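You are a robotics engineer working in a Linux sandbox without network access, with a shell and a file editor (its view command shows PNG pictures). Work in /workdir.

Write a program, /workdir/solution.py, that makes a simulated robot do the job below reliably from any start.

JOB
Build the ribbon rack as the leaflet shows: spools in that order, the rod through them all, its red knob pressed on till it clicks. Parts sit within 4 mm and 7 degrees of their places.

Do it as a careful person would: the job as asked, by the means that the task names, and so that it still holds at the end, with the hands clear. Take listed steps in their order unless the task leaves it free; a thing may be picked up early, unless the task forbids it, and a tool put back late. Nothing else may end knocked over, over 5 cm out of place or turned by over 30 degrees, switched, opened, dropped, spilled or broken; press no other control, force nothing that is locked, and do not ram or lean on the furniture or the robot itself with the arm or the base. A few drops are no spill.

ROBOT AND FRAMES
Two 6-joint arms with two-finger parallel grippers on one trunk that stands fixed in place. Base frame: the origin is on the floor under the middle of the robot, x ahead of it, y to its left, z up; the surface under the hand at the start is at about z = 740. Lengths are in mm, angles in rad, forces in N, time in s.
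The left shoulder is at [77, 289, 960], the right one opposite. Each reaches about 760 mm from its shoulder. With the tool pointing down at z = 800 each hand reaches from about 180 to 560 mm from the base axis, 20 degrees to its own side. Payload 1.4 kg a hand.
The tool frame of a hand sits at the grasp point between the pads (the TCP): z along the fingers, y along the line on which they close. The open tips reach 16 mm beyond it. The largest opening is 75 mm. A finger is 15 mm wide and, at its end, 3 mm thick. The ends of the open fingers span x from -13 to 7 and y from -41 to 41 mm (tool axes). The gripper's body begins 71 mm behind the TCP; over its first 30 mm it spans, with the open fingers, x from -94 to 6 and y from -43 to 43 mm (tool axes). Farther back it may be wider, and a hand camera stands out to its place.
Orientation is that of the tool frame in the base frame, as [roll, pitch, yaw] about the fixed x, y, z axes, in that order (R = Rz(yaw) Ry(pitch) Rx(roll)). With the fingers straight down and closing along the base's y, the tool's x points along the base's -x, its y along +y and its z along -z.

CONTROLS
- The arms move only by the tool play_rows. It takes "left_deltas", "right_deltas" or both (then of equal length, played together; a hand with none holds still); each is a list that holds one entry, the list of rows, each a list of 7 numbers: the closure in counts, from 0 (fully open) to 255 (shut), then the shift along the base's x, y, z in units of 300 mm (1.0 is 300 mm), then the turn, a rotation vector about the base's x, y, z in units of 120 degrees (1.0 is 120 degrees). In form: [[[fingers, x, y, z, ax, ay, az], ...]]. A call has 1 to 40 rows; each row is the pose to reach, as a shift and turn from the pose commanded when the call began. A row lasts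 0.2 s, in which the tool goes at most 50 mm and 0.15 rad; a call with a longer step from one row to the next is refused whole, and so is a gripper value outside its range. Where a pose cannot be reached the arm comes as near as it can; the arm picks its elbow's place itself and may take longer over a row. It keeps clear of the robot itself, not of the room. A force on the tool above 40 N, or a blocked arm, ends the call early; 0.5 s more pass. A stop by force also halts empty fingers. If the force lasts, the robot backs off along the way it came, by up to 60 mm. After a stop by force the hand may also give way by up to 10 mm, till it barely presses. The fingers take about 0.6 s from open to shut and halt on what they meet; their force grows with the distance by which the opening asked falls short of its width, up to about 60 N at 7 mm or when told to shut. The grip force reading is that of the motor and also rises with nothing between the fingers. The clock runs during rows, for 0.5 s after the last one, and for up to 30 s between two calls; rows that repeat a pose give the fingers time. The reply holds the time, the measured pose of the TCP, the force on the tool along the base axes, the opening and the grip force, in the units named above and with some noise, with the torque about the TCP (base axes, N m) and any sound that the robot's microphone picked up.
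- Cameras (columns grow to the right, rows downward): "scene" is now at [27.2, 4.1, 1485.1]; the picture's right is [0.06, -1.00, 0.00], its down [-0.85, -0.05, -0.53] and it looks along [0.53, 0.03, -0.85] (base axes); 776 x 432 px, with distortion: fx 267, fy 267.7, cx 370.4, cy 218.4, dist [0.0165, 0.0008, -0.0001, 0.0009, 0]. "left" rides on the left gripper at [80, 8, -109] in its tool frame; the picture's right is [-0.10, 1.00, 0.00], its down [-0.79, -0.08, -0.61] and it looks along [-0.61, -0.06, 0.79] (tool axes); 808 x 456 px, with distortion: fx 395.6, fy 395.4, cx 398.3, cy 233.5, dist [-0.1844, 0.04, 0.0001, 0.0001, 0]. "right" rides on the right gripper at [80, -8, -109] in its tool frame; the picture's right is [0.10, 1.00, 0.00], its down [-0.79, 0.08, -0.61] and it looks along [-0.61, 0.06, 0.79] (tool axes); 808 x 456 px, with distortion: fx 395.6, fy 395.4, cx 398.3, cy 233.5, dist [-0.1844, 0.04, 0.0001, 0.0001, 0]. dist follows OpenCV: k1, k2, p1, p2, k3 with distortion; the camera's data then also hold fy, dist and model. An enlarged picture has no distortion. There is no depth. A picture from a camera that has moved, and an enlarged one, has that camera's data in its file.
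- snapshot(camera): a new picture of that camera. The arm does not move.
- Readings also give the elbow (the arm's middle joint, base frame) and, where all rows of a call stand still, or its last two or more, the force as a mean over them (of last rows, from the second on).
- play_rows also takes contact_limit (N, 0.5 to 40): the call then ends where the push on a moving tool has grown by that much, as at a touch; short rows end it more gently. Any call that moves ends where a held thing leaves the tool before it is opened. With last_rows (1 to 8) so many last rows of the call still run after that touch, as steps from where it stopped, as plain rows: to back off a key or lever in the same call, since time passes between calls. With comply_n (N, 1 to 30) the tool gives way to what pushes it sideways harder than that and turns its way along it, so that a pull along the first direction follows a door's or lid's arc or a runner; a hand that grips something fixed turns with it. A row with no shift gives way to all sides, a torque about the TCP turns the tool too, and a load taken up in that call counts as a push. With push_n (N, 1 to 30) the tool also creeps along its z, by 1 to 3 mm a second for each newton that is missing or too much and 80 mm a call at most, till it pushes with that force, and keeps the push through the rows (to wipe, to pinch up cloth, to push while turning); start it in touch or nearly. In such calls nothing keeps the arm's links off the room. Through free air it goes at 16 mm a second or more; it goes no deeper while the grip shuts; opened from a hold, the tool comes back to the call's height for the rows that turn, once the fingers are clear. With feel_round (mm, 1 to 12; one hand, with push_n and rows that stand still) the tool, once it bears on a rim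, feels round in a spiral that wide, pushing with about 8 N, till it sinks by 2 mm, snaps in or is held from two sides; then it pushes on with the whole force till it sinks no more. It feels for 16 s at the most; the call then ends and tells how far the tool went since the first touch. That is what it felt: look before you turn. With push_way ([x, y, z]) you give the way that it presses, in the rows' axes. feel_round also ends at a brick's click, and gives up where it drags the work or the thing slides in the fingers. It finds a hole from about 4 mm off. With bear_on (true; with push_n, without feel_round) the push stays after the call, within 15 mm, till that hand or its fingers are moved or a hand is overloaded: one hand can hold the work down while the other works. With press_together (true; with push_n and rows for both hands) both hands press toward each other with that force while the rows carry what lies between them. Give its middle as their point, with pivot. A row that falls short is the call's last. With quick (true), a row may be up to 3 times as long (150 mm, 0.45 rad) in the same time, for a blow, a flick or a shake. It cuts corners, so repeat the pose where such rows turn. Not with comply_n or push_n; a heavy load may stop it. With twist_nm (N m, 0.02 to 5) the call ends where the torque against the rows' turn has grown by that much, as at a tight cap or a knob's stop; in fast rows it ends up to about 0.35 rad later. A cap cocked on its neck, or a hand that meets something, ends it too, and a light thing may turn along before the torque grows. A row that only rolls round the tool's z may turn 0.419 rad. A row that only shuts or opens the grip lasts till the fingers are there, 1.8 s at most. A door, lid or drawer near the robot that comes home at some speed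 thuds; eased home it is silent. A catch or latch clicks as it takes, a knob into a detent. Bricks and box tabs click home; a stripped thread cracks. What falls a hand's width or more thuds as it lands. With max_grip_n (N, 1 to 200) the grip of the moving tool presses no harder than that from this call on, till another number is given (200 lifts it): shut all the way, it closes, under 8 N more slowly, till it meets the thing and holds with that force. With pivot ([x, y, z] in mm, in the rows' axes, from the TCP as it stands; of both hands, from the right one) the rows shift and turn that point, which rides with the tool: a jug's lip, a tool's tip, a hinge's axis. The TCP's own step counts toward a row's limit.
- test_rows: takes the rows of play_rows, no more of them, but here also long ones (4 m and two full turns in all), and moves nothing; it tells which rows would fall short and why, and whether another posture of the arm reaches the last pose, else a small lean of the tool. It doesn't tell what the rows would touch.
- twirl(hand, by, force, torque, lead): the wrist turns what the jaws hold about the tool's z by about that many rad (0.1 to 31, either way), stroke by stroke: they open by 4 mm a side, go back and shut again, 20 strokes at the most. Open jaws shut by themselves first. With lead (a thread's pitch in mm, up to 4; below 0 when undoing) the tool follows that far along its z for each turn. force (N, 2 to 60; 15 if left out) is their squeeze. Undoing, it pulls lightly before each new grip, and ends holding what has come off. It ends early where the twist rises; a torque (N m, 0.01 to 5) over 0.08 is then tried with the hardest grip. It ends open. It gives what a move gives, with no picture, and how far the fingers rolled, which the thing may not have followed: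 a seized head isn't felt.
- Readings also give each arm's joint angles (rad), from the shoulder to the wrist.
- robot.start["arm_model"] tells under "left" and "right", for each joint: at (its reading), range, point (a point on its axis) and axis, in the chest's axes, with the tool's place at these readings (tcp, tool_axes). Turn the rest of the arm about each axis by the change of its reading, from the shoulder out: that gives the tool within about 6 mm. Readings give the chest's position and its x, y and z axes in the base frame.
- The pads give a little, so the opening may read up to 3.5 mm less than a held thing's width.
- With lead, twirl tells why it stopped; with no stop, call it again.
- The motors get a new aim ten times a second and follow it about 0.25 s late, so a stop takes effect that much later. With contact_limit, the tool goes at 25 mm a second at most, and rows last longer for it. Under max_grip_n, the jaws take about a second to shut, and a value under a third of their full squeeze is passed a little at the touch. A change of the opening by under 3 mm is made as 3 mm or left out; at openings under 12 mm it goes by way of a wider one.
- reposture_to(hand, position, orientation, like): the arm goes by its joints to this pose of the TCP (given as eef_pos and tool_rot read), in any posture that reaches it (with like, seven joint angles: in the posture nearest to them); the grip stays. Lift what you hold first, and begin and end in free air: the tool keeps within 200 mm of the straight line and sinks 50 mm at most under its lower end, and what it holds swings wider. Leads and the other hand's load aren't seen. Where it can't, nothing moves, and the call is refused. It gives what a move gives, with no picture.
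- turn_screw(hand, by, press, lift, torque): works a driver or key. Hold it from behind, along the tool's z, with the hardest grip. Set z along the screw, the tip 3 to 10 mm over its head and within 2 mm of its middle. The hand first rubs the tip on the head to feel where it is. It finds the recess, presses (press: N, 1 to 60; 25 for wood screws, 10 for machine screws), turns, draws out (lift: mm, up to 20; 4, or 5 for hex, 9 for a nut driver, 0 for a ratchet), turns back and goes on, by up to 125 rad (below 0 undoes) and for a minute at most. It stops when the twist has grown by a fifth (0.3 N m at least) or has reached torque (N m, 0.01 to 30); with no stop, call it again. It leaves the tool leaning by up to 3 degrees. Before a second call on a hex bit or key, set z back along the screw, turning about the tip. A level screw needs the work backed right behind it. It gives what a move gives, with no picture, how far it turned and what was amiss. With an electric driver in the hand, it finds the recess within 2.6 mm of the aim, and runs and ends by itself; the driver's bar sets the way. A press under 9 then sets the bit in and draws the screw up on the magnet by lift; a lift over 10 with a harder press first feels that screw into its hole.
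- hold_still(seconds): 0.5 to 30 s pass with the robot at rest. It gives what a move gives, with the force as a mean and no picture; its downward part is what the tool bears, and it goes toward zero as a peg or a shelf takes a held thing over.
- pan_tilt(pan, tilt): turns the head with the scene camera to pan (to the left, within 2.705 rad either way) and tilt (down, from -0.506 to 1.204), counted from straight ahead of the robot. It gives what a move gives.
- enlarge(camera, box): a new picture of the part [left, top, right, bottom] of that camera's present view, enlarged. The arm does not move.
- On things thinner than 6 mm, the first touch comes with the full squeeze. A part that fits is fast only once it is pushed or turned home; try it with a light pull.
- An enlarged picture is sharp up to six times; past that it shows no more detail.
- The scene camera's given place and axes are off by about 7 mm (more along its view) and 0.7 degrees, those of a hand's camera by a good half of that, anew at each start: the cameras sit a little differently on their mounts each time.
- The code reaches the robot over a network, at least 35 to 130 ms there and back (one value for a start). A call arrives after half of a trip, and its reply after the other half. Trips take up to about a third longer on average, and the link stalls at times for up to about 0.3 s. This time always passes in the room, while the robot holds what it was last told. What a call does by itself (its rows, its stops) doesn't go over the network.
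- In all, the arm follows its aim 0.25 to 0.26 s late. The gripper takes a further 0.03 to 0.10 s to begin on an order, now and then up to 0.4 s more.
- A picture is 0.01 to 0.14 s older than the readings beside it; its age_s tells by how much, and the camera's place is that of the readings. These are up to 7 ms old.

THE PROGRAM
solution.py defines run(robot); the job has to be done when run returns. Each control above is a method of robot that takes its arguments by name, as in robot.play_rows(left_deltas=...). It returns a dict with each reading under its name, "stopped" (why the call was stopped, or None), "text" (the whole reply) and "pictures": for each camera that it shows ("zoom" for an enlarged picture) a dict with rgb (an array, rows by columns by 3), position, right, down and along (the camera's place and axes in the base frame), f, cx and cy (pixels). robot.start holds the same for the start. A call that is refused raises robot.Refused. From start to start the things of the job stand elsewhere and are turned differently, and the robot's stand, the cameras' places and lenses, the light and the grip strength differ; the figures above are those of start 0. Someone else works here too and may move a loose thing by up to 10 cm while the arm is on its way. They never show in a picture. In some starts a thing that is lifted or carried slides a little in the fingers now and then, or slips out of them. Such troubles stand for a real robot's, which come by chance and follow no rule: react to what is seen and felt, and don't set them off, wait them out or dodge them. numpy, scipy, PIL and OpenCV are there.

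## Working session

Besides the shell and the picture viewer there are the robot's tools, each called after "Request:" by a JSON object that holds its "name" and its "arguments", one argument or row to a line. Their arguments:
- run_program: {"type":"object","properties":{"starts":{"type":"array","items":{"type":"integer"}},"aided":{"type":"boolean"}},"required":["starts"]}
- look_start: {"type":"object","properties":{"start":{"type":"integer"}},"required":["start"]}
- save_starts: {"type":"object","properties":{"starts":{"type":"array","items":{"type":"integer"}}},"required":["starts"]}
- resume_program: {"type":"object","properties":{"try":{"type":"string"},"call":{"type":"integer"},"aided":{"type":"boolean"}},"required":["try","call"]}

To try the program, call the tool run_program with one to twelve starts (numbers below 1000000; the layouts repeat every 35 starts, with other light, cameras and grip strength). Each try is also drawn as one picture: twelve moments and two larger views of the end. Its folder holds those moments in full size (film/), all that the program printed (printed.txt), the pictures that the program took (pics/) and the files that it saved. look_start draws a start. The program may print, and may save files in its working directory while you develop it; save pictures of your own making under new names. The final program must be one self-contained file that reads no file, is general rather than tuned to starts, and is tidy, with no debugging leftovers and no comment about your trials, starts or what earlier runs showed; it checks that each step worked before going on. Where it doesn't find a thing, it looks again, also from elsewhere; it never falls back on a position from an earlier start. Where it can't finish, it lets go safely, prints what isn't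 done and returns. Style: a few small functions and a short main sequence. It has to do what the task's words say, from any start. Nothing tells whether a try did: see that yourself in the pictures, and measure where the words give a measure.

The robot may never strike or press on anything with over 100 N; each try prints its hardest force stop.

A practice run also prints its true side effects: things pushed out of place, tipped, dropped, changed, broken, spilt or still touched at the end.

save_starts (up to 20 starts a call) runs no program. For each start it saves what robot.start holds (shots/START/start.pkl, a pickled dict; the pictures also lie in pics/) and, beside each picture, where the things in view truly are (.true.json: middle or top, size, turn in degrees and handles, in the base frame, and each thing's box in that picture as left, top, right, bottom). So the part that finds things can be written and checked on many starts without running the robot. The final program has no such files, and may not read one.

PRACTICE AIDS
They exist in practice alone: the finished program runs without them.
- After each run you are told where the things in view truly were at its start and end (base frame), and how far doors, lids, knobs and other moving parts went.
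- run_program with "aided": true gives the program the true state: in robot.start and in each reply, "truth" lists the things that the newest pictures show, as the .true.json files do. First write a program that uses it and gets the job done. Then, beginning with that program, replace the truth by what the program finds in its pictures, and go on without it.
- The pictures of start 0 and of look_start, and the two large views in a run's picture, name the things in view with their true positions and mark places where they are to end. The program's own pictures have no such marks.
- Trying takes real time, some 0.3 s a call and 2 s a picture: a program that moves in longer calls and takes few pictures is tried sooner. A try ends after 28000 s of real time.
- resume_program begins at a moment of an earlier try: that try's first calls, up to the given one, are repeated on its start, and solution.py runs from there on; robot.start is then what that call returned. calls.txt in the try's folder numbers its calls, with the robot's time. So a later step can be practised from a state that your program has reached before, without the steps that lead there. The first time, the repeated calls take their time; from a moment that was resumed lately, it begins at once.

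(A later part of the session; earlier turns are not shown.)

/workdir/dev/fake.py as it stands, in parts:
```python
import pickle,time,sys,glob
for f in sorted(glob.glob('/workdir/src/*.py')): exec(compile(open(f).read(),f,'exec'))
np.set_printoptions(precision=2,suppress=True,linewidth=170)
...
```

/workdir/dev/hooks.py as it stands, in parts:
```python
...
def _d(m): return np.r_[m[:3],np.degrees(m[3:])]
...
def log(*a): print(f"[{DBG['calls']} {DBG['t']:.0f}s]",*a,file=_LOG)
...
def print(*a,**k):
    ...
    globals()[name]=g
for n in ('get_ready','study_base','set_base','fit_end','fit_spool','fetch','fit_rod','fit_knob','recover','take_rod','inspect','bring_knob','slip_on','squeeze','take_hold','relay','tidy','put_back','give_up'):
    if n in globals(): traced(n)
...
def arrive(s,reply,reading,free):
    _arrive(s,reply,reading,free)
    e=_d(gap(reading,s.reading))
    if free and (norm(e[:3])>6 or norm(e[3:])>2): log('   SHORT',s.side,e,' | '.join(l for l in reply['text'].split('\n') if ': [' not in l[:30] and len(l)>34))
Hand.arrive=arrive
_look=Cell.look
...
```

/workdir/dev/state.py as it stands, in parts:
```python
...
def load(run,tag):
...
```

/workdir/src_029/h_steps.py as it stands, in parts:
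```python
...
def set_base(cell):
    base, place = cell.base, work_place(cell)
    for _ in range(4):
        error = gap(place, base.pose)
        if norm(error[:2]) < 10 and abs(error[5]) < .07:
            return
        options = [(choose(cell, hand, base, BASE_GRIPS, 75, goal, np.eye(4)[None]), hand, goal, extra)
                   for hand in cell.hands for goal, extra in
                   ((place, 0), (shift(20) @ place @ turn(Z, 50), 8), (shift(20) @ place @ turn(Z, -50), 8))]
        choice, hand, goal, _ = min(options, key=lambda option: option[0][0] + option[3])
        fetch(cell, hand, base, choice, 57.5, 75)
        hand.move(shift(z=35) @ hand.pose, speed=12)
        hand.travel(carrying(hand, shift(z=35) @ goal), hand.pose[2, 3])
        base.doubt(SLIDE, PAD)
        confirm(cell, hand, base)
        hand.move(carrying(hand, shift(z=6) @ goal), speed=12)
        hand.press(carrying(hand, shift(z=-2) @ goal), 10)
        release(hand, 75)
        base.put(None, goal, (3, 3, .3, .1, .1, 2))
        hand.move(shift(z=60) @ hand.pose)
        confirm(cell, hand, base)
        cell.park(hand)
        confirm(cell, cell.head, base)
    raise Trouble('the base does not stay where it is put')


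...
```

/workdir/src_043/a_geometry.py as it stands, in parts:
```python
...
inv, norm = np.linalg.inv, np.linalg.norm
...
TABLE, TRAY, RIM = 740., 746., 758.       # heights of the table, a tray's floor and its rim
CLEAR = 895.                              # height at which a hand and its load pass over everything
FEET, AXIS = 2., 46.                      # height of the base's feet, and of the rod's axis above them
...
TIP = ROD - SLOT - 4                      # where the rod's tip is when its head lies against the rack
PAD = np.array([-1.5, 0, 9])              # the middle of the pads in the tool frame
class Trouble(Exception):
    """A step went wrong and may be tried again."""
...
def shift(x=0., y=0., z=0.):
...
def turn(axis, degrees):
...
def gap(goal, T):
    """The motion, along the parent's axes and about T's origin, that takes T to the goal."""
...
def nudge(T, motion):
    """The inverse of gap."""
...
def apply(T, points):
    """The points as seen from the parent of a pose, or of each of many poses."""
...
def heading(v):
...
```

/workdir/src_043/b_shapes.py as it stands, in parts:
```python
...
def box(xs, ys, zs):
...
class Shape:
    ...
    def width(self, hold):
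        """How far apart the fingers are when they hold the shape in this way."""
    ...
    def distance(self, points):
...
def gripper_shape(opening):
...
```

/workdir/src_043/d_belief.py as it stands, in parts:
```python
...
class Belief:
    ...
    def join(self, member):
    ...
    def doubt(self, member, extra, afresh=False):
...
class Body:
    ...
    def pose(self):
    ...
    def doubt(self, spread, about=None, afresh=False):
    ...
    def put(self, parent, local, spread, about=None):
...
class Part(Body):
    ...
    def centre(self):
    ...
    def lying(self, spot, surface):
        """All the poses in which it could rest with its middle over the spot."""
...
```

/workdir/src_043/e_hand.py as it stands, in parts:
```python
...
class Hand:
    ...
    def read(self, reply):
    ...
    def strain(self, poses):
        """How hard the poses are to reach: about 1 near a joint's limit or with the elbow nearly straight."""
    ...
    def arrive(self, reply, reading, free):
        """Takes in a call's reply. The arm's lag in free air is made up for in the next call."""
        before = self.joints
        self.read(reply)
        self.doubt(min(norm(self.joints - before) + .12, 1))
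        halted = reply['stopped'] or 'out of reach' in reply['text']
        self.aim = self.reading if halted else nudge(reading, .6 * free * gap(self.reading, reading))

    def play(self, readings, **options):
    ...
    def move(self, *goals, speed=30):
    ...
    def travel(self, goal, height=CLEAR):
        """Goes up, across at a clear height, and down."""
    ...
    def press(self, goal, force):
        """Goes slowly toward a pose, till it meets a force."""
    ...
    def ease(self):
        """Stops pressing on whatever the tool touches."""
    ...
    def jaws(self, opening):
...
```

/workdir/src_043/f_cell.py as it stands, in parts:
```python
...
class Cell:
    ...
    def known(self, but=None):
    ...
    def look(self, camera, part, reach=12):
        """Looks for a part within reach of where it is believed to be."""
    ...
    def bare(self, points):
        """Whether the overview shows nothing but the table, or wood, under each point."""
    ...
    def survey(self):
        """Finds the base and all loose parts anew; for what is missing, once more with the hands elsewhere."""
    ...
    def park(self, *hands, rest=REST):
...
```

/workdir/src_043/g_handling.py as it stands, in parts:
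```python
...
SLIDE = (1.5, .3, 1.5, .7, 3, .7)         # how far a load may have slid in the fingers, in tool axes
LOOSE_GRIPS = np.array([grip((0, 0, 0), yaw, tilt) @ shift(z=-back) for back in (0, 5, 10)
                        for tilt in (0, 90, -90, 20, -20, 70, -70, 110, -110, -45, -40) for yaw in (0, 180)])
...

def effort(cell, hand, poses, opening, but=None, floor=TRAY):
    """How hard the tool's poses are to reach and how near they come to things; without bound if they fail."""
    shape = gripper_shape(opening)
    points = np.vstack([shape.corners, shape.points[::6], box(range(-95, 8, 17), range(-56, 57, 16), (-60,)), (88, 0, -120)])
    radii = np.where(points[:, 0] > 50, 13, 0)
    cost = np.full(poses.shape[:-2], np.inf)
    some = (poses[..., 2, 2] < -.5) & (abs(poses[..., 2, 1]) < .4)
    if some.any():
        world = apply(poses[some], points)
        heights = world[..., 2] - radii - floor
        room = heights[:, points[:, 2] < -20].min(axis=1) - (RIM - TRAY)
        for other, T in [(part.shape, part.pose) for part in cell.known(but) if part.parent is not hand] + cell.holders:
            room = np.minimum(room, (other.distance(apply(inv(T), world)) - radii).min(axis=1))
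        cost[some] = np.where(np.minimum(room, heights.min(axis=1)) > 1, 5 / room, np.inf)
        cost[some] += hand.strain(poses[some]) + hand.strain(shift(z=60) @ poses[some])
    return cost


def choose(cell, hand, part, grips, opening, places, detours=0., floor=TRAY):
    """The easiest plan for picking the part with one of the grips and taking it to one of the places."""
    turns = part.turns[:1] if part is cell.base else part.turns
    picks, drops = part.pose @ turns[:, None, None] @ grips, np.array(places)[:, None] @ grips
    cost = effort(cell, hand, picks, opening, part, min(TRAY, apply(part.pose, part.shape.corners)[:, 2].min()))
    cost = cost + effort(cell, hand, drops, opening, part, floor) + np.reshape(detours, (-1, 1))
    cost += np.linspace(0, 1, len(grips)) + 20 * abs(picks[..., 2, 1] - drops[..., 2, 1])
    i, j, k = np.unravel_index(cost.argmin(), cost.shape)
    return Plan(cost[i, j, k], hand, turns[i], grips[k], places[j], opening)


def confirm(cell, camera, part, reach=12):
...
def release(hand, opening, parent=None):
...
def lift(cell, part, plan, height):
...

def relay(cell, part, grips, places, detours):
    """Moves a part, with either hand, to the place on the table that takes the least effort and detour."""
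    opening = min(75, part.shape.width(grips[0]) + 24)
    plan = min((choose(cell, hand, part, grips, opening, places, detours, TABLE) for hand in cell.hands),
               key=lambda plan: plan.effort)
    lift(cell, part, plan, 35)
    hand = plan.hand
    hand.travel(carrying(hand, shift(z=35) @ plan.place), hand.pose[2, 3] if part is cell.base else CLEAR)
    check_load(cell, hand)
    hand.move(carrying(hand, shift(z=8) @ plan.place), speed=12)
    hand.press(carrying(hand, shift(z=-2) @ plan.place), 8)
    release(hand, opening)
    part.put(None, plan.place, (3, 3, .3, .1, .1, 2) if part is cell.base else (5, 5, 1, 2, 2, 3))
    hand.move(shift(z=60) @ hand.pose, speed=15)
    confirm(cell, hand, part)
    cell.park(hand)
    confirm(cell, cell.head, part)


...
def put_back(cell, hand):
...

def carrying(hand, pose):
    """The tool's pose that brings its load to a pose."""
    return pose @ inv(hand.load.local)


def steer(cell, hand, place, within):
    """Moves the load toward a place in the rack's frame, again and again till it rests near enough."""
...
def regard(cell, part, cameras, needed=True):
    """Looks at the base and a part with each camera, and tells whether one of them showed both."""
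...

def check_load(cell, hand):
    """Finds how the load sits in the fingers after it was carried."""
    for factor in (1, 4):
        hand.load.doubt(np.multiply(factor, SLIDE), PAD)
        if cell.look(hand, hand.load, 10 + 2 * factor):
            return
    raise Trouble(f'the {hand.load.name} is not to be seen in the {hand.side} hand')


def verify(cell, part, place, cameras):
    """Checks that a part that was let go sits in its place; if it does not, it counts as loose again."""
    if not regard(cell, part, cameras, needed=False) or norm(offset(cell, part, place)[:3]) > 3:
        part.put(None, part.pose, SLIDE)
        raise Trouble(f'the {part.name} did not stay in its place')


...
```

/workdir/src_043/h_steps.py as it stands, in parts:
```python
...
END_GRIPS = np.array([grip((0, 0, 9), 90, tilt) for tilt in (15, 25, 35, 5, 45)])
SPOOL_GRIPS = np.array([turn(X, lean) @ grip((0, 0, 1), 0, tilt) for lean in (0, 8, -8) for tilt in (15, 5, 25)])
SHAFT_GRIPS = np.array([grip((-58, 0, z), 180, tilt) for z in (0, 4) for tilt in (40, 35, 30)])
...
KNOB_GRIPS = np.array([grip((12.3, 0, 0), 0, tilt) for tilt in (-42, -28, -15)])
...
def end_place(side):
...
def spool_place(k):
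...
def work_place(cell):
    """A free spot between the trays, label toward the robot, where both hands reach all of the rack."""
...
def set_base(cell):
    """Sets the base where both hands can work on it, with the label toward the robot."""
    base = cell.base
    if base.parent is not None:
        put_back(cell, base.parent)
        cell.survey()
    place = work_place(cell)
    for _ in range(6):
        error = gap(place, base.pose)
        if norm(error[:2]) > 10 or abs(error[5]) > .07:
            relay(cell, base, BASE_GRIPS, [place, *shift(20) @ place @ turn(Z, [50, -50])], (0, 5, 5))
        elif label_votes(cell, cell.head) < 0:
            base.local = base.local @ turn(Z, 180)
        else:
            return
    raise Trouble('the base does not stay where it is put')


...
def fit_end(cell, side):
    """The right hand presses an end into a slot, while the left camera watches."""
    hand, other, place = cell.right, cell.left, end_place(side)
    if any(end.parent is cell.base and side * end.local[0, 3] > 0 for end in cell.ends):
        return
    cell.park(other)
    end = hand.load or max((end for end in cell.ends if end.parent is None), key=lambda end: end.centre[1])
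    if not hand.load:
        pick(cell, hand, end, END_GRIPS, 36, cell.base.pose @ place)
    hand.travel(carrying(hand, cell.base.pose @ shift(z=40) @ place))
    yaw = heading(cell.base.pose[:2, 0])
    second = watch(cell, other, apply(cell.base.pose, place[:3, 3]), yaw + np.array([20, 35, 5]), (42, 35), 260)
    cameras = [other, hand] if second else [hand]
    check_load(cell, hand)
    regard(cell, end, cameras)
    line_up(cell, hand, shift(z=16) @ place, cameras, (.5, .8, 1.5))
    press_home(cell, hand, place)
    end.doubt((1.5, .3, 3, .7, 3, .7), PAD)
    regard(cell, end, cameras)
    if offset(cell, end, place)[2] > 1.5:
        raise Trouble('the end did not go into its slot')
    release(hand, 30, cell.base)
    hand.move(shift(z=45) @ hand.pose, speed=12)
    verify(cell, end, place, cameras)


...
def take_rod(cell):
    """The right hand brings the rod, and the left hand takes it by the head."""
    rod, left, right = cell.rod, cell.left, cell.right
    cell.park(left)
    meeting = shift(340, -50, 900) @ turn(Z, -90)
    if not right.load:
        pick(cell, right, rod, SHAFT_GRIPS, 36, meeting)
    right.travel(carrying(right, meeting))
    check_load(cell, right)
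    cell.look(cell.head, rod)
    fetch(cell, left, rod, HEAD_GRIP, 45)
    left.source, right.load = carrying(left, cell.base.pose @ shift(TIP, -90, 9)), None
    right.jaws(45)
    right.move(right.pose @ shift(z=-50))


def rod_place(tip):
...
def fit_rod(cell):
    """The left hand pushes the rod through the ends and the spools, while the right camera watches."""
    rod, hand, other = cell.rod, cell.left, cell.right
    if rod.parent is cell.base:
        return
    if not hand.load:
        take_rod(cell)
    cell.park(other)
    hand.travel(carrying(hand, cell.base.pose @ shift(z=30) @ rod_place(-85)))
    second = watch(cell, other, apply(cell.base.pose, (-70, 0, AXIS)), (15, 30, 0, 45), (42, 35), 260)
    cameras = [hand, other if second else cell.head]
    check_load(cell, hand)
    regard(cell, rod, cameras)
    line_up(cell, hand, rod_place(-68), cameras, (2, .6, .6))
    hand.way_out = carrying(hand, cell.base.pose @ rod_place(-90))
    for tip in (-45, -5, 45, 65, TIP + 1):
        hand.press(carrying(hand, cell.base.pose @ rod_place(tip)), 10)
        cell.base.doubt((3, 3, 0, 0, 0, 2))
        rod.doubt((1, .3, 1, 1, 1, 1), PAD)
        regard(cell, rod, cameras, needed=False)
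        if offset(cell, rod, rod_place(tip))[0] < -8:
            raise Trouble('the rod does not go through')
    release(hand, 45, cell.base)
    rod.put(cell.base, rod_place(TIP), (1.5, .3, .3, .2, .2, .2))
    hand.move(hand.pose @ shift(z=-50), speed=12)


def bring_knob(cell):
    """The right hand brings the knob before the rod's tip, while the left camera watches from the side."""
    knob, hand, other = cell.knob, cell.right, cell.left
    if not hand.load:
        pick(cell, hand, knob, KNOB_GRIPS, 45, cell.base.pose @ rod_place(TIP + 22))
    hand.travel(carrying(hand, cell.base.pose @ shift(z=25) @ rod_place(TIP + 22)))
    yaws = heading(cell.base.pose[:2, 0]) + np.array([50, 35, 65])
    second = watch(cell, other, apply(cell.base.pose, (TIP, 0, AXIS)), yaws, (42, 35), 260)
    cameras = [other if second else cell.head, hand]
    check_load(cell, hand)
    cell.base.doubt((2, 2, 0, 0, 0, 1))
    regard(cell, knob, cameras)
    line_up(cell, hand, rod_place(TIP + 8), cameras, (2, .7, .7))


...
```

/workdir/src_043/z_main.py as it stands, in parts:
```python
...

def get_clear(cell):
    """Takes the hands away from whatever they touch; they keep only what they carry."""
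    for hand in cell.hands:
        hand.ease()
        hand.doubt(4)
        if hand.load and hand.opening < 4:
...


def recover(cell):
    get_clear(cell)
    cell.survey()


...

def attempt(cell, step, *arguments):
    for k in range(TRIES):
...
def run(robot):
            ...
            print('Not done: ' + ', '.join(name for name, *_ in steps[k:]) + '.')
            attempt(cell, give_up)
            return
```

```bash
cd /workdir && cat > /tmp/ed.py <<'E'
import re
def sub(f,a,b,n=1):
    s=open(f).read(); assert s.count(a)>=1,(f,a); assert n==0 or s.count(a)==n,(f,a,s.count(a)); open(f,'w').write(s.replace(a,b))
def between(f,a,b,new):
    s=open(f).read(); i=s.index(a); j=s.index(b,i) if b else len(s); open(f,'w').write(s[:i]+new+s[j:])
A,B,C,D,E_,F,G,H,M=['/workdir/src/'+x for x in ('a_geometry.py','b_shapes.py','c_pictures.py','d_belief.py','e_hand.py','f_cell.py','g_handling.py','h_steps.py','z_main.py')]
E
cat > /tmp/e1.py <<'E'
exec(open('/tmp/ed.py').read())
sub(A,"CLEAR = 895. ","TRUNK = (183., 878.)                      # how far ahead and how high the robot's own body reaches\nCLEAR = 895. ")
between(G,'def effort(','def choose(','''def effort(cell, hand, poses, opening, but=None, floor=TRAY):
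    """How hard the tool's poses are to reach, and how near the tool and its line of sight come to things."""
    shape, sight = gripper_shape(opening), np.linspace((88, 0, -120), PAD, 12)[:-3]
    points = np.vstack([shape.corners, shape.points[::6], box(range(-95, 8, 17), range(-56, 57, 16), (-60,)), sight])
    radii = np.where(points[:, 0] > 75, 13, 0)
    cost = np.full(poses.shape[:-2], np.inf)
    some = (poses[..., 2, 2] < -.5) & (abs(poses[..., 2, 1]) < .4)
    if some.any():
        world = apply(poses[some], points)
        heights = world[..., 2] - radii - floor
        room = heights[:, points[:, 2] < -20].min(axis=1) - (RIM - TRAY)
        room = np.minimum(room, (world[..., ::2] - TRUNK).max(axis=2).min(axis=1))
        for other, T in [(part.shape, part.pose) for part in cell.known(but) if part.parent is not hand] + cell.holders:
            room = np.minimum(room, (other.distance(apply(inv(T), world)) - radii).min(axis=1))
        cost[some] = np.where(np.minimum(room, heights.min(axis=1)) > 1, 5 / room, np.inf)
        cost[some] += hand.strain(poses[some]) + hand.strain(shift(z=60) @ poses[some])
    return cost


''')
between(G,'def relay(','def carrying(','''def set_down(cell, hand, place, opening):
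    part = hand.load
    hand.travel(carrying(hand, shift(z=35) @ place), hand.pose[2, 3] if part is cell.base else CLEAR)
    check_load(cell, hand, [hand])
    hand.move(carrying(hand, shift(z=8) @ place), speed=12)
    hand.press(carrying(hand, shift(z=-2) @ place), 8)
    release(hand, opening)
    part.put(None, place, (3, 3, .3, .1, .1, 2) if part is cell.base else (5, 5, 1, 2, 2, 3))
    hand.move(shift(z=60) @ hand.pose, speed=15)


def relay(cell, part, grips, places, detours):
    """Moves a part, with either hand, to the place on the table that takes the least effort and detour."""
    plan = min((choose(cell, hand, part, grips, min(75, part.shape.width(grips[0]) + spare), places, detours + 50 / spare, TABLE)
                for hand in cell.hands for spare in (24, 10)), key=lambda plan: plan.effort)
    try:
        lift(cell, part, plan, 35)
        set_down(cell, plan.hand, plan.place, plan.opening)
    except Trouble:
        empty_hands(cell)
        raise
    confirm(cell, plan.hand, part)
    cell.park(plan.hand)
    confirm(cell, cell.head, part)


def places_beside(cell, part):
    """All the poses in which a part could rest on the bare table beside the rack."""
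    places = np.concatenate([part.lying(spot, TABLE) for spot in apply(cell.base.pose, box((-60, 0, 60), (-100, 100), (0,)))])
    feet = apply(places, box(*np.linspace(part.shape.corners.min(axis=0) - 15, part.shape.corners.max(axis=0) + 15, 7).T))
    free = (cell.bare(feet) & (cell.base.shape.distance(apply(inv(cell.base.pose), feet)) > 0)).all(axis=1)
    if not free.any():
        raise Trouble(f'there is no room to put the {part.name} down')
    return places[free]


def pick(cell, hand, part, grips, opening, place):
    """Picks a part up so that the hand can take it to its place; one that lies badly is first laid better."""
    holder = part.shape, shift(z=TRAY + 22 - apply(part.pose, part.shape.corners)[:, 2].max()) @ part.pose
    for _ in range(3):
        plan = choose(cell, hand, part, grips, opening, [place])
        if plan.effort < 40:
            lift(cell, part, plan, 25)
            cell.holders.append(holder)
            return
        cell.park(*cell.hands)
        places = places_beside(cell, part)
        later = effort(cell, hand, places[:, None, None] @ part.turns[:, None] @ grips, opening, part, TABLE).min(axis=(1, 2))
        turned = norm([gap(places @ symmetry, place)[:, 3:] for symmetry in part.turns], axis=2).min(axis=0)
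        relay(cell, part, shift(*part.middle) @ LOOSE_GRIPS, places, np.minimum(later, 10 + 6 * turned))
    raise Trouble(f'the {part.name} does not come to lie well')


def get_clear(cell):
    """Takes the hands away from whatever they touch; they keep only what they carry."""
    for hand in cell.hands:
        hand.ease()
        hand.doubt(4)
        if hand.load and hand.opening < 4:
            release(hand, 40)
        elif not hand.load and hand.closure > 250:
            hand.jaws(hand.opening + 20)
        if hand.way_out is not None:
            hand.move(hand.way_out, speed=6)
            hand.way_out = None
    cell.park(*sorted(cell.hands, key=lambda hand: -hand.pose[2, 3]))


def empty_hands(cell):
    """Puts back what the hands carry, and takes them out of the way."""
    get_clear(cell)
    for hand in cell.hands:
        if hand.load:
            hand.travel(shift(z=20) @ hand.source)
            hand.press(shift(z=-3) @ hand.source, 8)
            release(hand, hand.opening + 20)
            cell.park(hand)


''')
between(G,'def check_load(','def verify(','''def check_load(cell, hand, cameras):
    """Finds how the load sits in the fingers, where it may have slid or swung."""
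    def found(camera):
        if cell.look(camera, hand.load):
            return True
        hand.load.doubt(np.multiply(4, SLIDE), PAD)
        return cell.look(camera, hand.load, 18)
    hand.load.doubt(SLIDE, PAD)
    if not any([found(camera) for camera in cameras]):
        raise Trouble(f'the {hand.load.name} is not to be seen in the {hand.side} hand')


''')
between(M,'def get_clear(','def attempt(','')
sub(M,"                recover(cell)\n","                get_clear(cell)\n                cell.survey()\n")
sub(M,"attempt(cell, give_up)","attempt(cell, empty_hands)")
sub(H,"""    if base.parent is not None:
        put_back(cell, base.parent)
        cell.survey()
    place = work_place(cell)
""","""    place = work_place(cell)
""")
sub(H,"    base = cell.base\n    place = work_place(cell)\n","    base, place = cell.base, work_place(cell)\n")
sub(H,"(0, 5, 5))","np.array([0, 5, 5]))")
sub(H,"hand.travel(carrying(hand, cell.base.pose @ shift(z=40) @ place))\n    yaw","hand.travel(carrying(hand, cell.base.pose @ shift(3 * side, 0, 40) @ place))\n    yaw")
sub(H,"""    check_load(cell, hand)
    regard(cell, end, cameras)
    line_up""","""    check_load(cell, hand, cameras)
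    regard(cell, end, cameras)
    steer(cell, hand, shift(3 * side, 0, 16) @ place, 2)
    line_up""")
sub(H,"""    end.doubt((1.5, .3, 3, .7, 3, .7), PAD)
""","""    check_load(cell, hand, cameras)
""")
sub(H,"check_load(cell, hand)\n","check_load(cell, hand, cameras)\n",0)
sub(H,"""    check_load(cell, right)
    cell.look(cell.head, rod)
""","""    check_load(cell, right, [right])
    cell.look(cell.head, rod)
""")
sub(H,"cameras = [hand, other if second else cell.head]","cameras = [other if second else cell.head, hand]")
sub(E_,"""        self.aim = self.reading if halted else nudge(reading, .6 * free * gap(self.reading, reading))
""","""        lag = gap(self.reading, reading) * (free and norm(self.force) < 10)
        self.aim = self.reading if halted else nudge(reading, .6 * lag)
""")
f='/workdir/dev/hooks.py'
sub(f,"'recover',","'get_clear','empty_hands',")
sub(f,"    e=_d(gap(reading,s.reading))\n","    e=_d(gap(reading,s.reading))\n    if free and norm(s.force)>6: log('   FORCE',s.side,s.force,e)\n")
E
python3 /tmp/e1.py && ./build.sh && cat > /tmp/t2.py <<'E'
exec(open('/workdir/dev/state.py').read())
def show(p,part): 
    T=part.pose@p.turn@p.grip
    return f"{p.effort:.1f}/{heading(-T[:2,0]):.0f}/{np.degrees(np.arcsin(-T[2,0])):.0f}"
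for run in sorted(glob.glob('/workdir/runs/043_*')+glob.glob('/workdir/runs/038_*')):
    run=run.split('/')[-1]; out=[]
    try:
        for side in (1,-1):
            c=load(run,f'fit_end{side}'); end=max((e for e in c.ends if e.parent is None),key=lambda e:e.centre[1])
            out.append(show(choose(c,c.right,end,END_GRIPS,36,[c.base.pose@end_place(side)]),end))
        def low(c):
            c.holders=[(s,shift(z=TRAY+22-apply(T,s.corners)[:,2].max())@T) for s,T in c.holders]
        for k in range(4):
            c=load(run,f'fit_spool{k}'); low(c); out.append(show(choose(c,c.left,c.spools[k],SPOOL_GRIPS,75,[c.base.pose@spool_place(k)]),c.spools[k]))
        c=load(run,'fit_rod'); low(c); out.append(show(choose(c,c.right,c.rod,SHAFT_GRIPS,36,[shift(340,-50,900)@turn(Z,-90)]),c.rod))
        c=load(run,'fit_knob'); low(c); out.append(show(choose(c,c.right,c.knob,KNOB_GRIPS,45,[c.base.pose@rod_place(TIP+22)]),c.knob))
    except IndexError: pass
    print(run,' '.join(f'{o:12s}' for o in out))
E
python3 /tmp/t2.py
```

```text
1567 solution.py
038_start27 0.9/-3/18    0.9/-4/13    0.8/-87/15   1.1/-87/5    1.5/-88/5    1.5/-87/15   1.0/86/30    1.4/-75/47  
038_start32 0.7/-15/15   1.0/-15/26   0.8/-91/15   1.1/89/5     1.3/89/15    1.6/-91/15   0.5/74/39    1.5/-45/47  
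038_start35 0.6/-14/16   0.9/-14/18   0.8/-96/14   1.0/84/5     1.4/84/15    1.5/-96/15   0.8/76/35    1.4/-75/47  
038_start36 0.9/6/26     1.7/6/37     0.7/94/15    0.9/94/5     0.9/94/5     1.0/94/5     0.6/95/40    1.6/-60/47  
038_start37 1.2/-4/27    1.1/-5/25    1.3/-88/14   1.2/-85/5    1.7/-86/5    1.6/-87/15   0.7/86/40    1.4/-75/47  
038_start39 1.0/7/18     1.5/6/21     0.7/91/15    0.9/91/5     1.1/91/5     1.4/91/15    1.0/96/30    1.5/-60/47  
038_start40 1.0/-8/26    1.3/-7/37    1.7/-88/15   1.4/-86/15   1.9/-88/14   1.8/-88/15   0.5/82/39    1.4/-30/47  
038_start41 0.9/14/17    1.7/15/29    0.7/87/15    0.8/87/5     0.9/87/5     0.9/87/5     1.0/104/30   1.6/-60/48  
043_start42 0.8/-5/16    1.1/-5/18    0.7/-90/15   0.9/91/5     1.3/91/5     1.4/-89/15   0.7/85/35    1.4/-45/47  
043_start43 1.1/2/18    
043_start44 0.9/7/16     1.1/7/35     0.8/86/15    0.9/86/5     0.9/86/5     1.1/-94/5    0.6/96/40    1.5/-60/47  
043_start45 1.3/10/11    1.0/11/12    0.8/-85/15   0.9/-84/5    1.1/96/5     1.4/-84/15   2.4/101/30   1.4/-75/47  
043_start46 1.1/10/18    1.3/9/12     0.8/-90/15   1.0/90/6     1.3/90/15    1.5/-90/14   1.6/99/30    1.8/-60/47  
043_start47 1.0/-15/27   1.0/-15/19   1.4/-88/15   1.4/-86/15   1.8/-88/15   2.2/-88/15   0.6/75/40    3.0/-45/47  
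043_start48 0.7/-1/17    1.4/-0/29    0.7/92/15    0.8/93/6     1.0/93/6     1.4/93/16    0.7/89/35    1.8/-30/47  
043_start49 1.0/-7/25    1.8/-7/44    0.8/94/15    0.9/95/5     0.8/94/5     0.9/95/5     0.5/84/40    1.9/-45/47  
043_start50 1.1/-9/27    1.3/-9/28    1.7/-100/15  1.4/82/15    2.9/-99/5    1.8/-100/15  0.6/80/40    1.7/-30/47  
043_start51 0.9/-3/26    0.9/-3/25    0.8/81/15    1.0/81/5     1.5/81/15    1.5/81/15    0.6/86/40    1.5/-75/47  
043_start52 0.8/3/16     1.1/3/24     0.8/-84/15   0.9/96/5     1.0/96/5     1.2/-84/5    0.6/93/39    1.6/-30/47  
043_start53 0.8/5/17     1.4/6/29     0.7/89/15    0.8/89/5     0.9/89/5     1.1/89/6     0.8/95/35    1.5/-60/47  
```

Request:
{"name": "run_program", "arguments": {
  "starts": [42,43,44,45,49,52,53,54,55,56,57,58],
  "aided": true
}}

```text
start 42: the program ran to its end; ended at 585 s after 500 calls; force stops 0; side effects: none; picture: runs/045_start42/film.png
truly, at the start (base frame, mm): ribbon rack base middle [489.0, 58.0, 759.0], turned 65.0 degrees; red ribbon spool middle [463.0, 252.0, 773.0], turned 0.0 degrees; yellow ribbon spool middle [333.0, 351.0, 773.0], turned 0.0 degrees; teal ribbon spool middle [463.0, 352.0, 773.0], turned 0.0 degrees; purple ribbon spool middle [333.0, 251.0, 773.0], turned 0.0 degrees; white rack end middle [492.0, -227.0, 781.0], turned -95.0 degrees; white rack end middle [487.0, -287.0, 781.0], turned -95.0 degrees; wooden ribbon rod middle [348.0, -269.0, 760.0], turned -92.0 degrees; red end knob middle [432.0, -342.0, 754.0], turned -95.0 degrees; ribbon spool tray middle [398.0, 302.0, 749.0], turned -90.0 degrees; ribbon rod tray middle [418.0, -276.0, 748.0], turned -95.0 degrees; iron type holder middle [640.0, 290.0, 750.0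], turned -90.0 degrees
truly, at the end (base frame, mm): ribbon rack base middle [402.0, -4.0, 759.0], turned -80.0 degrees; red ribbon spool middle [395.0, 37.0, 787.0], turned 10.0 degrees; yellow ribbon spool middle [399.0, 10.0, 787.0], turned -170.0 degrees; teal ribbon spool middle [404.0, -18.0, 788.0], turned -170.0 degrees; purple ribbon spool middle [409.0, -45.0, 788.0], turned -170.0 degrees; white rack end middle [412.0, -62.0, 781.0], turned -80.0 degrees; white rack end middle [391.0, 54.0, 781.0], turned -80.0 degrees; wooden ribbon rod middle [402.0, -3.0, 787.0], turned -170.0 degrees; red end knob middle [415.0, -77.0, 787.0], turned -170.0 degrees; ribbon spool tray middle [398.0, 302.0, 749.0], turned -90.0 degrees; ribbon rod tray middle [418.0, -276.0, 748.0], turned -95.0 degrees
[499] VERDICT good [1.  0.7 0.7 1.  1.  1.1 0.3 0.8]

start 43: the program ran to its end; ended at 693 s after 603 calls; force stops 0; side effects: none; picture: runs/045_start43/film.png
truly, at the start (base frame, mm): ribbon rack base middle [506.0, 45.0, 759.0], turned 142.0 degrees; red ribbon spool middle [538.0, 260.0, 773.0], turned 1.0 degrees; yellow ribbon spool middle [406.0, 357.0, 773.0], turned 1.0 degrees; teal ribbon spool middle [536.0, 360.0, 773.0], turned 1.0 degrees; purple ribbon spool middle [408.0, 257.0, 773.0], turned 1.0 degrees; white rack end middle [563.0, -189.0, 781.0], turned -88.0 degrees; white rack end middle [566.0, -249.0, 781.0], turned -88.0 degrees; wooden ribbon rod middle [426.0, -250.0, 760.0], turned -84.0 degrees; red end knob middle [519.0, -311.0, 754.0], turned -88.0 degrees; ribbon spool tray middle [472.0, 308.0, 749.0], turned -89.0 degrees; ribbon rod tray middle [496.0, -247.0, 748.0], turned -88.0 degrees
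truly, at the end (base frame, mm): ribbon rack base middle [403.0, 6.0, 759.0], turned -79.0 degrees; red ribbon spool middle [395.0, 47.0, 787.0], turned 11.0 degrees; yellow ribbon spool middle [401.0, 20.0, 788.0], turned 11.0 degrees; teal ribbon spool middle [406.0, -7.0, 788.0], turned 11.0 degrees; purple ribbon spool middle [411.0, -35.0, 787.0], turned 11.0 degrees; white rack end middle [415.0, -52.0, 781.0], turned -79.0 degrees; white rack end middle [392.0, 64.0, 781.0], turned -79.0 degrees; wooden ribbon rod middle [403.0, 7.0, 787.0], turned 12.0 degrees; red end knob middle [418.0, -67.0, 787.0], turned -169.0 degrees; ribbon spool tray middle [472.0, 308.0, 749.0], turned -89.0 degrees; ribbon rod tray middle [496.0, -247.0, 748.0], turned -88.0 degrees
[490] Trouble: the knob is not where it was expected.
[602] VERDICT good [0.8 0.9 1.  0.8 1.  1.3 0.7 0.3]

start 44: the program ran to its end; ended at 291 s after 244 calls; force stops 0; side effects: rr base on the floor; rr end a on the floor; picture: runs/045_start44/film.png
truly, at the start (base frame, mm): ribbon rack base middle [437.0, 91.0, 759.0], turned -8.0 degrees; red ribbon spool middle [485.0, 273.0, 773.0], turned -4.0 degrees; yellow ribbon spool middle [362.0, 382.0, 773.0], turned -4.0 degrees; teal ribbon spool middle [492.0, 373.0, 773.0], turned -4.0 degrees; purple ribbon spool middle [355.0, 282.0, 773.0], turned -4.0 degrees; white rack end middle [505.0, -115.0, 781.0], turned -83.0 degrees; white rack end middle [512.0, -174.0, 781.0], turned -83.0 degrees; wooden ribbon rod middle [373.0, -187.0, 760.0], turned -80.0 degrees; red end knob middle [470.0, -240.0, 754.0], turned -83.0 degrees; ribbon spool tray middle [423.0, 327.0, 749.0], turned -94.0 degrees; ribbon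 rod tray middle [442.0, -178.0, 748.0], turned -83.0 degrees
truly, at the end (base frame, mm): ribbon rack base middle [113.0, -396.0, 31.0], turned 49.0 degrees; red ribbon spool middle [485.0, 273.0, 773.0], turned -4.0 degrees; yellow ribbon spool middle [362.0, 382.0, 773.0], turned -4.0 degrees; teal ribbon spool middle [492.0, 373.0, 773.0], turned -4.0 degrees; purple ribbon spool middle [355.0, 282.0, 773.0], turned -4.0 degrees; white rack end middle [155.0, -348.0, 33.0], turned 49.0 degrees; white rack end middle [505.0, -176.0, 781.0], turned -83.0 degrees; wooden ribbon rod middle [373.0, -187.0, 760.0], turned -77.0 degrees; red end knob middle [470.0, -240.0, 754.0], turned -83.0 degrees; ribbon spool tray middle [423.0, 327.0, 749.0], turned -94.0 degrees; ribbon rod tray middle [442.0, -178.0, 748.0], turned -83.0 degrees
[154] Trouble: the end did not go into its slot.
[174] Trouble: not to be seen: base.
[194] Trouble: not to be seen: base.
[214] Trouble: not to be seen: base.
[234] Trouble: not to be seen: base.
[234] Not done: second end, spool 1, spool 2, spool 3, spool 4, rod, knob, last look.
[243] VERDICT BAD [807.1 830.  843.8 680.8 335.7 325.7 670.  394.5]

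start 45: the program ran to its end; ended at 577 s after 554 calls; force stops 0; side effects: none; picture: runs/045_start45/film.png
truly, at the start (base frame, mm): ribbon rack base middle [464.0, 31.0, 759.0], turned 63.0 degrees; red ribbon spool middle [480.0, 233.0, 773.0], turned 5.0 degrees; yellow ribbon spool middle [342.0, 321.0, 773.0], turned 5.0 degrees; teal ribbon spool middle [471.0, 332.0, 773.0], turned 5.0 degrees; purple ribbon spool middle [350.0, 222.0, 773.0], turned 5.0 degrees; white rack end middle [496.0, -196.0, 781.0], turned -79.0 degrees; white rack end middle [508.0, -255.0, 781.0], turned -79.0 degrees; wooden ribbon rod middle [369.0, -277.0, 760.0], turned -76.0 degrees; red end knob middle [470.0, -323.0, 754.0], turned -79.0 degrees; ribbon spool tray middle [411.0, 277.0, 749.0], turned -85.0 degrees; iron type holder middle [640.0, 240.0, 750.0], turned -90.0 degrees; ribbon rod tray middle [438.0, -263.0, 748.0], turned -79.0 degrees
truly, at the end (base frame, mm): ribbon rack base middle [391.0, -18.0, 759.0], turned -80.0 degrees; red ribbon spool middle [384.0, 23.0, 788.0], turned 10.0 degrees; yellow ribbon spool middle [389.0, -5.0, 787.0], turned -170.0 degrees; teal ribbon spool middle [393.0, -32.0, 787.0], turned -170.0 degrees; purple ribbon spool middle [398.0, -59.0, 788.0], turned 10.0 degrees; white rack end middle [401.0, -76.0, 781.0], turned -80.0 degrees; white rack end middle [381.0, 40.0, 781.0], turned -80.0 degrees; wooden ribbon rod middle [391.0, -16.0, 787.0], turned 10.0 degrees; red end knob middle [404.0, -91.0, 787.0], turned -170.0 degrees; ribbon spool tray middle [411.0, 277.0, 749.0], turned -85.0 degrees; ribbon rod tray middle [438.0, -263.0, 748.0], turned -79.0 degrees
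[553] VERDICT good [1.  1.1 0.7 1.  1.4 1.1 0.3 0.3]

start 49: the program ran to its end; ended at 621 s after 558 calls; force stops 0; side effects: none; picture: runs/045_start49/film.png
truly, at the start (base frame, mm): ribbon rack base middle [423.0, 160.0, 759.0], turned 144.0 degrees; red ribbon spool middle [476.0, 350.0, 773.0], turned 4.0 degrees; yellow ribbon spool middle [340.0, 442.0, 773.0], turned 4.0 degrees; teal ribbon spool middle [469.0, 450.0, 773.0], turned 4.0 degrees; purple ribbon spool middle [346.0, 342.0, 773.0], turned 4.0 degrees; white rack end middle [516.0, -78.0, 781.0], turned -97.0 degrees; white rack end middle [508.0, -137.0, 781.0], turned -97.0 degrees; wooden ribbon rod middle [370.0, -115.0, 760.0], turned -94.0 degrees; red end knob middle [451.0, -191.0, 754.0], turned -97.0 degrees; ribbon spool tray middle [408.0, 396.0, 749.0], turned -86.0 degrees; ribbon rod tray middle [439.0, -124.0, 748.0], turned -97.0 degrees; iron type holder middle [640.0, 390.0, 750.0], turned -90.0 degrees
truly, at the end (base frame, mm): ribbon rack base middle [428.0, 129.0, 759.0], turned -70.0 degrees; red ribbon spool middle [414.0, 169.0, 787.0], turned -160.0 degrees; yellow ribbon spool middle [424.0, 142.0, 788.0], turned -160.0 degrees; teal ribbon spool middle [433.0, 116.0, 787.0], turned 20.0 degrees; purple ribbon spool middle [442.0, 90.0, 788.0], turned 20.0 degrees; white rack end middle [448.0, 74.0, 781.0], turned -70.0 degrees; white rack end middle [408.0, 185.0, 781.0], turned -70.0 degrees; wooden ribbon rod middle [428.0, 131.0, 787.0], turned -160.0 degrees; red end knob middle [454.0, 60.0, 788.0], turned -160.0 degrees; ribbon spool tray middle [408.0, 396.0, 749.0], turned -86.0 degrees
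[557] VERDICT good [0.7 1.  0.6 1.1 1.5 1.1 0.5 0.6]

start 52: the program ran to its end; ended at 556 s after 521 calls; force stops 0; side effects: none; picture: runs/045_start52/film.png
truly, at the start (base frame, mm): ribbon rack base middle [488.0, 47.0, 759.0], turned -97.0 degrees; red ribbon spool middle [471.0, 278.0, 773.0], turned 5.0 degrees; yellow ribbon spool middle [333.0, 366.0, 773.0], turned 5.0 degrees; teal ribbon spool middle [462.0, 377.0, 773.0], turned 5.0 degrees; purple ribbon spool middle [341.0, 266.0, 773.0], turned 5.0 degrees; white rack end middle [493.0, -149.0, 781.0], turned -87.0 degrees; white rack end middle [495.0, -209.0, 781.0], turned -87.0 degrees; wooden ribbon rod middle [355.0, -210.0, 760.0], turned -84.0 degrees; red end knob middle [448.0, -271.0, 754.0], turned -87.0 degrees; ribbon spool tray middle [402.0, 322.0, 749.0], turned -85.0 degrees; ribbon rod tray middle [425.0, -207.0, 748.0], turned -87.0 degrees; iron type holder middle [640.0, 290.0, 750.0], turned -90.0 degrees
truly, at the end (base frame, mm): ribbon rack base middle [410.0, 55.0, 759.0], turned -71.0 degrees; red ribbon spool middle [396.0, 95.0, 787.0], turned 19.0 degrees; yellow ribbon spool middle [405.0, 68.0, 788.0], turned 19.0 degrees; teal ribbon spool middle [415.0, 41.0, 788.0], turned -161.0 degrees; purple ribbon spool middle [424.0, 16.0, 788.0], turned 19.0 degrees; white rack end middle [429.0, -1.0, 781.0], turned -71.0 degrees; white rack end middle [391.0, 111.0, 781.0], turned -71.0 degrees; wooden ribbon rod middle [410.0, 57.0, 787.0], turned -161.0 degrees; red end knob middle [435.0, -15.0, 787.0], turned -161.0 degrees; ribbon spool tray middle [402.0, 322.0, 749.0], turned -85.0 degrees; ribbon rod tray middle [425.0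, -207.0, 748.0], turned -87.0 degrees
[48] Trouble: the base is not where it was expected.
[520] VERDICT good [0.5 0.7 0.9 1.2 1.5 1.3 0.3 0.3]

start 53: the program ran to its end; ended at 621 s after 606 calls; force stops 0; side effects: none; picture: runs/045_start53/film.png
truly, at the start (base frame, mm): ribbon rack base middle [434.0, 88.0, 759.0], turned -76.0 degrees; red ribbon spool middle [437.0, 321.0, 773.0], turned -1.0 degrees; yellow ribbon spool middle [309.0, 423.0, 773.0], turned -1.0 degrees; teal ribbon spool middle [439.0, 421.0, 773.0], turned -1.0 degrees; purple ribbon spool middle [307.0, 323.0, 773.0], turned -1.0 degrees; white rack end middle [461.0, -155.0, 781.0], turned -85.0 degrees; white rack end middle [467.0, -215.0, 781.0], turned -85.0 degrees; wooden ribbon rod middle [327.0, -223.0, 760.0], turned -81.0 degrees; red end knob middle [423.0, -279.0, 754.0], turned -85.0 degrees; ribbon rod tray middle [397.0, -216.0, 748.0], turned -85.0 degrees; ribbon spool tray middle [373.0, 372.0, 749.0], turned -91.0 degrees; iron type holder middle [590.0, 340.0, 750.0], turned -90.0 degrees; roller handle middle [590.0, -161.0, 765.0], turned -90.0 degrees
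truly, at the end (base frame, mm): ribbon rack base middle [392.0, 50.0, 759.0], turned -70.0 degrees; red ribbon spool middle [377.0, 90.0, 787.0], turned -159.0 degrees; yellow ribbon spool middle [387.0, 63.0, 787.0], turned -160.0 degrees; teal ribbon spool middle [397.0, 37.0, 787.0], turned -160.0 degrees; purple ribbon spool middle [406.0, 11.0, 788.0], turned 20.0 degrees; white rack end middle [413.0, -5.0, 781.0], turned -70.0 degrees; white rack end middle [371.0, 106.0, 781.0], turned -69.0 degrees; wooden ribbon rod middle [391.0, 53.0, 787.0], turned 21.0 degrees; red end knob middle [418.0, -18.0, 787.0], turned -159.0 degrees; ribbon spool tray middle [373.0, 372.0, 749.0], turned -91.0 degrees; ribbon rod tray middle [397.0, -216.0, 748.0], turned -85.0 degrees; iron type holder middle [590.0, 340.0, 750.0], turned -90.0 degrees
[503] Trouble: the knob and the base are not both to be seen.
[605] VERDICT good [0.7 0.6 0.6 1.1 2.4 2.3 0.9 1. ]

start 54: the program ran to its end; ended at 572 s after 499 calls; force stops 0; side effects: none; picture: runs/045_start54/film.png
truly, at the start (base frame, mm): ribbon rack base middle [450.0, -70.0, 759.0], turned -147.0 degrees; red ribbon spool middle [436.0, 147.0, 773.0], turned -4.0 degrees; yellow ribbon spool middle [313.0, 256.0, 773.0], turned -4.0 degrees; teal ribbon spool middle [443.0, 247.0, 773.0], turned -4.0 degrees; purple ribbon spool middle [307.0, 156.0, 773.0], turned -4.0 degrees; white rack end middle [416.0, -243.0, 781.0], turned -92.0 degrees; white rack end middle [414.0, -303.0, 781.0], turned -92.0 degrees; wooden ribbon rod middle [274.0, -293.0, 760.0], turned -89.0 degrees; red end knob middle [361.0, -361.0, 754.0], turned -92.0 degrees; ribbon rod tray middle [344.0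, -296.0, 748.0], turned -92.0 degrees; ribbon spool tray middle [375.0, 202.0, 749.0], turned -94.0 degrees; roller handle middle [590.0, -311.0, 765.0], turned -90.0 degrees; iron type holder middle [590.0, 190.0, 750.0], turned -90.0 degrees
truly, at the end (base frame, mm): ribbon rack base middle [385.0, -49.0, 759.0], turned -90.0 degrees; red ribbon spool middle [385.0, -7.0, 788.0], turned 142.0 degrees; yellow ribbon spool middle [385.0, -35.0, 788.0], turned 0.0 degrees; teal ribbon spool middle [385.0, -63.0, 787.0], turned 0.0 degrees; purple ribbon spool middle [385.0, -91.0, 787.0], turned -180.0 degrees; white rack end middle [385.0, -108.0, 781.0], turned -90.0 degrees; white rack end middle [385.0, 9.0, 781.0], turned -90.0 degrees; wooden ribbon rod middle [385.0, -48.0, 788.0], turned 0.0 degrees; red end knob middle [385.0, -124.0, 788.0], turned 180.0 degrees; ribbon rod tray middle [344.0, -296.0, 748.0], turned -92.0 degrees; ribbon spool tray middle [375.0, 202.0, 749.0], turned -94.0 degrees; roller handle middle [590.0, -311.0, 765.0], turned -90.0 degrees
[498] VERDICT good [0.6 0.5 0.5 0.6 0.  0.5 0.  1. ]

start 55: the program ran to its end; ended at 576 s after 501 calls; force stops 0; side effects: none; picture: runs/045_start55/film.png
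truly, at the start (base frame, mm): ribbon rack base middle [464.0, 132.0, 759.0], turned -37.0 degrees; yellow ribbon spool middle [404.0, 483.0, 773.0], turned -3.0 degrees; teal ribbon spool middle [533.0, 476.0, 773.0], turned -3.0 degrees; purple ribbon spool middle [399.0, 383.0, 773.0], turned -3.0 degrees; white rack end middle [523.0, -111.0, 781.0], turned -85.0 degrees; white rack end middle [529.0, -171.0, 781.0], turned -85.0 degrees; wooden ribbon rod middle [389.0, -179.0, 760.0], turned -82.0 degrees; red end knob middle [484.0, -235.0, 754.0], turned -85.0 degrees; ribbon spool tray middle [466.0, 429.0, 749.0], turned -93.0 degrees; ribbon rod tray middle [458.0, -173.0, 748.0], turned -85.0 degrees
truly, at the end (base frame, mm): ribbon rack base middle [399.0, 86.0, 759.0], turned -69.0 degrees; red ribbon spool middle [383.0, 125.0, 788.0], turned -159.0 degrees; yellow ribbon spool middle [393.0, 99.0, 787.0], turned 21.0 degrees; teal ribbon spool middle [403.0, 73.0, 788.0], turned -159.0 degrees; purple ribbon spool middle [413.0, 47.0, 787.0], turned -159.0 degrees; white rack end middle [420.0, 31.0, 781.0], turned -69.0 degrees; white rack end middle [377.0, 141.0, 781.0], turned -69.0 degrees; wooden ribbon rod middle [398.0, 87.0, 787.0], turned -159.0 degrees; red end knob middle [426.0, 16.0, 787.0], turned -159.0 degrees; ribbon spool tray middle [467.0, 429.0, 749.0], turned -93.0 degrees; ribbon rod tray middle [458.0, -173.0, 748.0], turned -85.0 degrees
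[500] VERDICT good [1.1 1.1 1.2 1.4 1.2 1.1 0.2 0.9]

start 56: the program ran to its end; ended at 561 s after 524 calls; force stops 0; side effects: none; picture: runs/045_start56/film.png
truly, at the start (base frame, mm): ribbon rack base middle [533.0, 27.0, 759.0], turned 33.0 degrees; red ribbon spool middle [511.0, 207.0, 773.0], turned -6.0 degrees; yellow ribbon spool middle [392.0, 320.0, 773.0], turned -6.0 degrees; teal ribbon spool middle [521.0, 306.0, 773.0], turned -6.0 degrees; purple ribbon spool middle [381.0, 220.0, 773.0], turned -6.0 degrees; white rack end middle [546.0, -146.0, 781.0], turned -91.0 degrees; white rack end middle [545.0, -206.0, 781.0], turned -91.0 degrees; wooden ribbon rod middle [405.0, -197.0, 760.0], turned -88.0 degrees; red end knob middle [493.0, -265.0, 754.0], turned -91.0 degrees; ribbon spool tray middle [451.0, 263.0, 749.0], turned -96.0 degrees; ribbon rod tray middle [475.0, -199.0, 748.0], turned -91.0 degrees
truly, at the end (base frame, mm): ribbon rack base middle [382.0, 41.0, 759.0], turned -80.0 degrees; red ribbon spool middle [375.0, 83.0, 787.0], turned 10.0 degrees; yellow ribbon spool middle [380.0, 56.0, 788.0], turned 10.0 degrees; teal ribbon spool middle [385.0, 27.0, 788.0], turned 10.0 degrees; purple ribbon spool middle [389.0, 0.0, 787.0], turned -170.0 degrees; white rack end middle [393.0, -17.0, 781.0], turned -80.0 degrees; white rack end middle [372.0, 100.0, 781.0], turned -80.0 degrees; wooden ribbon rod middle [382.0, 43.0, 787.0], turned -170.0 degrees; red end knob middle [396.0, -32.0, 787.0], turned -170.0 degrees; ribbon spool tray middle [452.0, 263.0, 749.0], turned -96.0 degrees
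[523] VERDICT good [0.7 1.3 0.7 1.  1.4 1.5 0.8 0.9]

start 57: the program ran to its end; ended at 556 s after 521 calls; force stops 0; side effects: none; picture: runs/045_start57/film.png
truly, at the start (base frame, mm): ribbon rack base middle [451.0, -74.0, 759.0], turned -164.0 degrees; red ribbon spool middle [490.0, 234.0, 773.0], turned 1.0 degrees; yellow ribbon spool middle [359.0, 333.0, 773.0], turned 1.0 degrees; teal ribbon spool middle [488.0, 334.0, 773.0], turned 1.0 degrees; purple ribbon spool middle [360.0, 233.0, 773.0], turned 1.0 degrees; white rack end middle [495.0, -234.0, 781.0], turned -93.0 degrees; white rack end middle [491.0, -294.0, 781.0], turned -93.0 degrees; wooden ribbon rod middle [352.0, -281.0, 760.0], turned -90.0 degrees; red end knob middle [438.0, -351.0, 754.0], turned -93.0 degrees; ribbon rod tray middle [422.0, -285.0, 748.0], turned -93.0 degrees; ribbon spool tray middle [424.0, 284.0, 749.0], turned -89.0 degrees
truly, at the end (base frame, mm): ribbon rack base middle [387.0, -30.0, 759.0], turned -90.0 degrees; red ribbon spool middle [387.0, 12.0, 787.0], turned 0.0 degrees; yellow ribbon spool middle [387.0, -16.0, 788.0], turned 0.0 degrees; teal ribbon spool middle [387.0, -44.0, 788.0], turned -180.0 degrees; purple ribbon spool middle [387.0, -72.0, 787.0], turned -180.0 degrees; white rack end middle [388.0, -89.0, 781.0], turned -90.0 degrees; white rack end middle [387.0, 29.0, 781.0], turned -90.0 degrees; wooden ribbon rod middle [387.0, -28.0, 787.0], turned -179.0 degrees; red end knob middle [388.0, -104.0, 787.0], turned -179.0 degrees; ribbon rod tray middle [422.0, -285.0, 748.0], turned -93.0 degrees; ribbon spool tray middle [424.0, 284.0, 749.0], turned -89.0 degrees
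[520] VERDICT good [0.6 0.5 0.5 0.6 1.4 1.5 1.  0. ]

start 58: the program ran to its end; ended at 669 s after 585 calls; force stops 0; side effects: none; picture: runs/045_start58/film.png
truly, at the start (base frame, mm): ribbon rack base middle [406.0, 63.0, 759.0], turned 134.0 degrees; red ribbon spool middle [463.0, 282.0, 773.0], turned 2.0 degrees; yellow ribbon spool middle [329.0, 376.0, 773.0], turned 2.0 degrees; teal ribbon spool middle [459.0, 382.0, 773.0], turned 2.0 degrees; purple ribbon spool middle [333.0, 276.0, 773.0], turned 2.0 degrees; white rack end middle [515.0, -119.0, 781.0], turned -86.0 degrees; white rack end middle [519.0, -179.0, 781.0], turned -86.0 degrees; wooden ribbon rod middle [379.0, -183.0, 760.0], turned -83.0 degrees; red end knob middle [473.0, -242.0, 754.0], turned -86.0 degrees; ribbon spool tray middle [396.0, 329.0, 749.0], turned -88.0 degrees; iron type holder middle [640.0, 290.0, 750.0], turned -90.0 degrees; ribbon rod tray middle [449.0, -178.0, 748.0], turned -86.0 degrees
truly, at the end (base frame, mm): ribbon rack base middle [375.0, 71.0, 759.0], turned -70.0 degrees; red ribbon spool middle [361.0, 111.0, 787.0], turned 20.0 degrees; yellow ribbon spool middle [370.0, 85.0, 788.0], turned 20.0 degrees; teal ribbon spool middle [380.0, 58.0, 787.0], turned 20.0 degrees; purple ribbon spool middle [389.0, 32.0, 788.0], turned 20.0 degrees; white rack end middle [395.0, 15.0, 781.0], turned -70.0 degrees; white rack end middle [355.0, 127.0, 781.0], turned -70.0 degrees; wooden ribbon rod middle [374.0, 73.0, 787.0], turned -160.0 degrees; red end knob middle [400.0, 2.0, 787.0], turned -160.0 degrees; ribbon spool tray middle [396.0, 329.0, 749.0], turned -88.0 degrees
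[584] VERDICT good [0.7 0.9 0.6 1.1 1.6 1.5 0.6 0.6]
```

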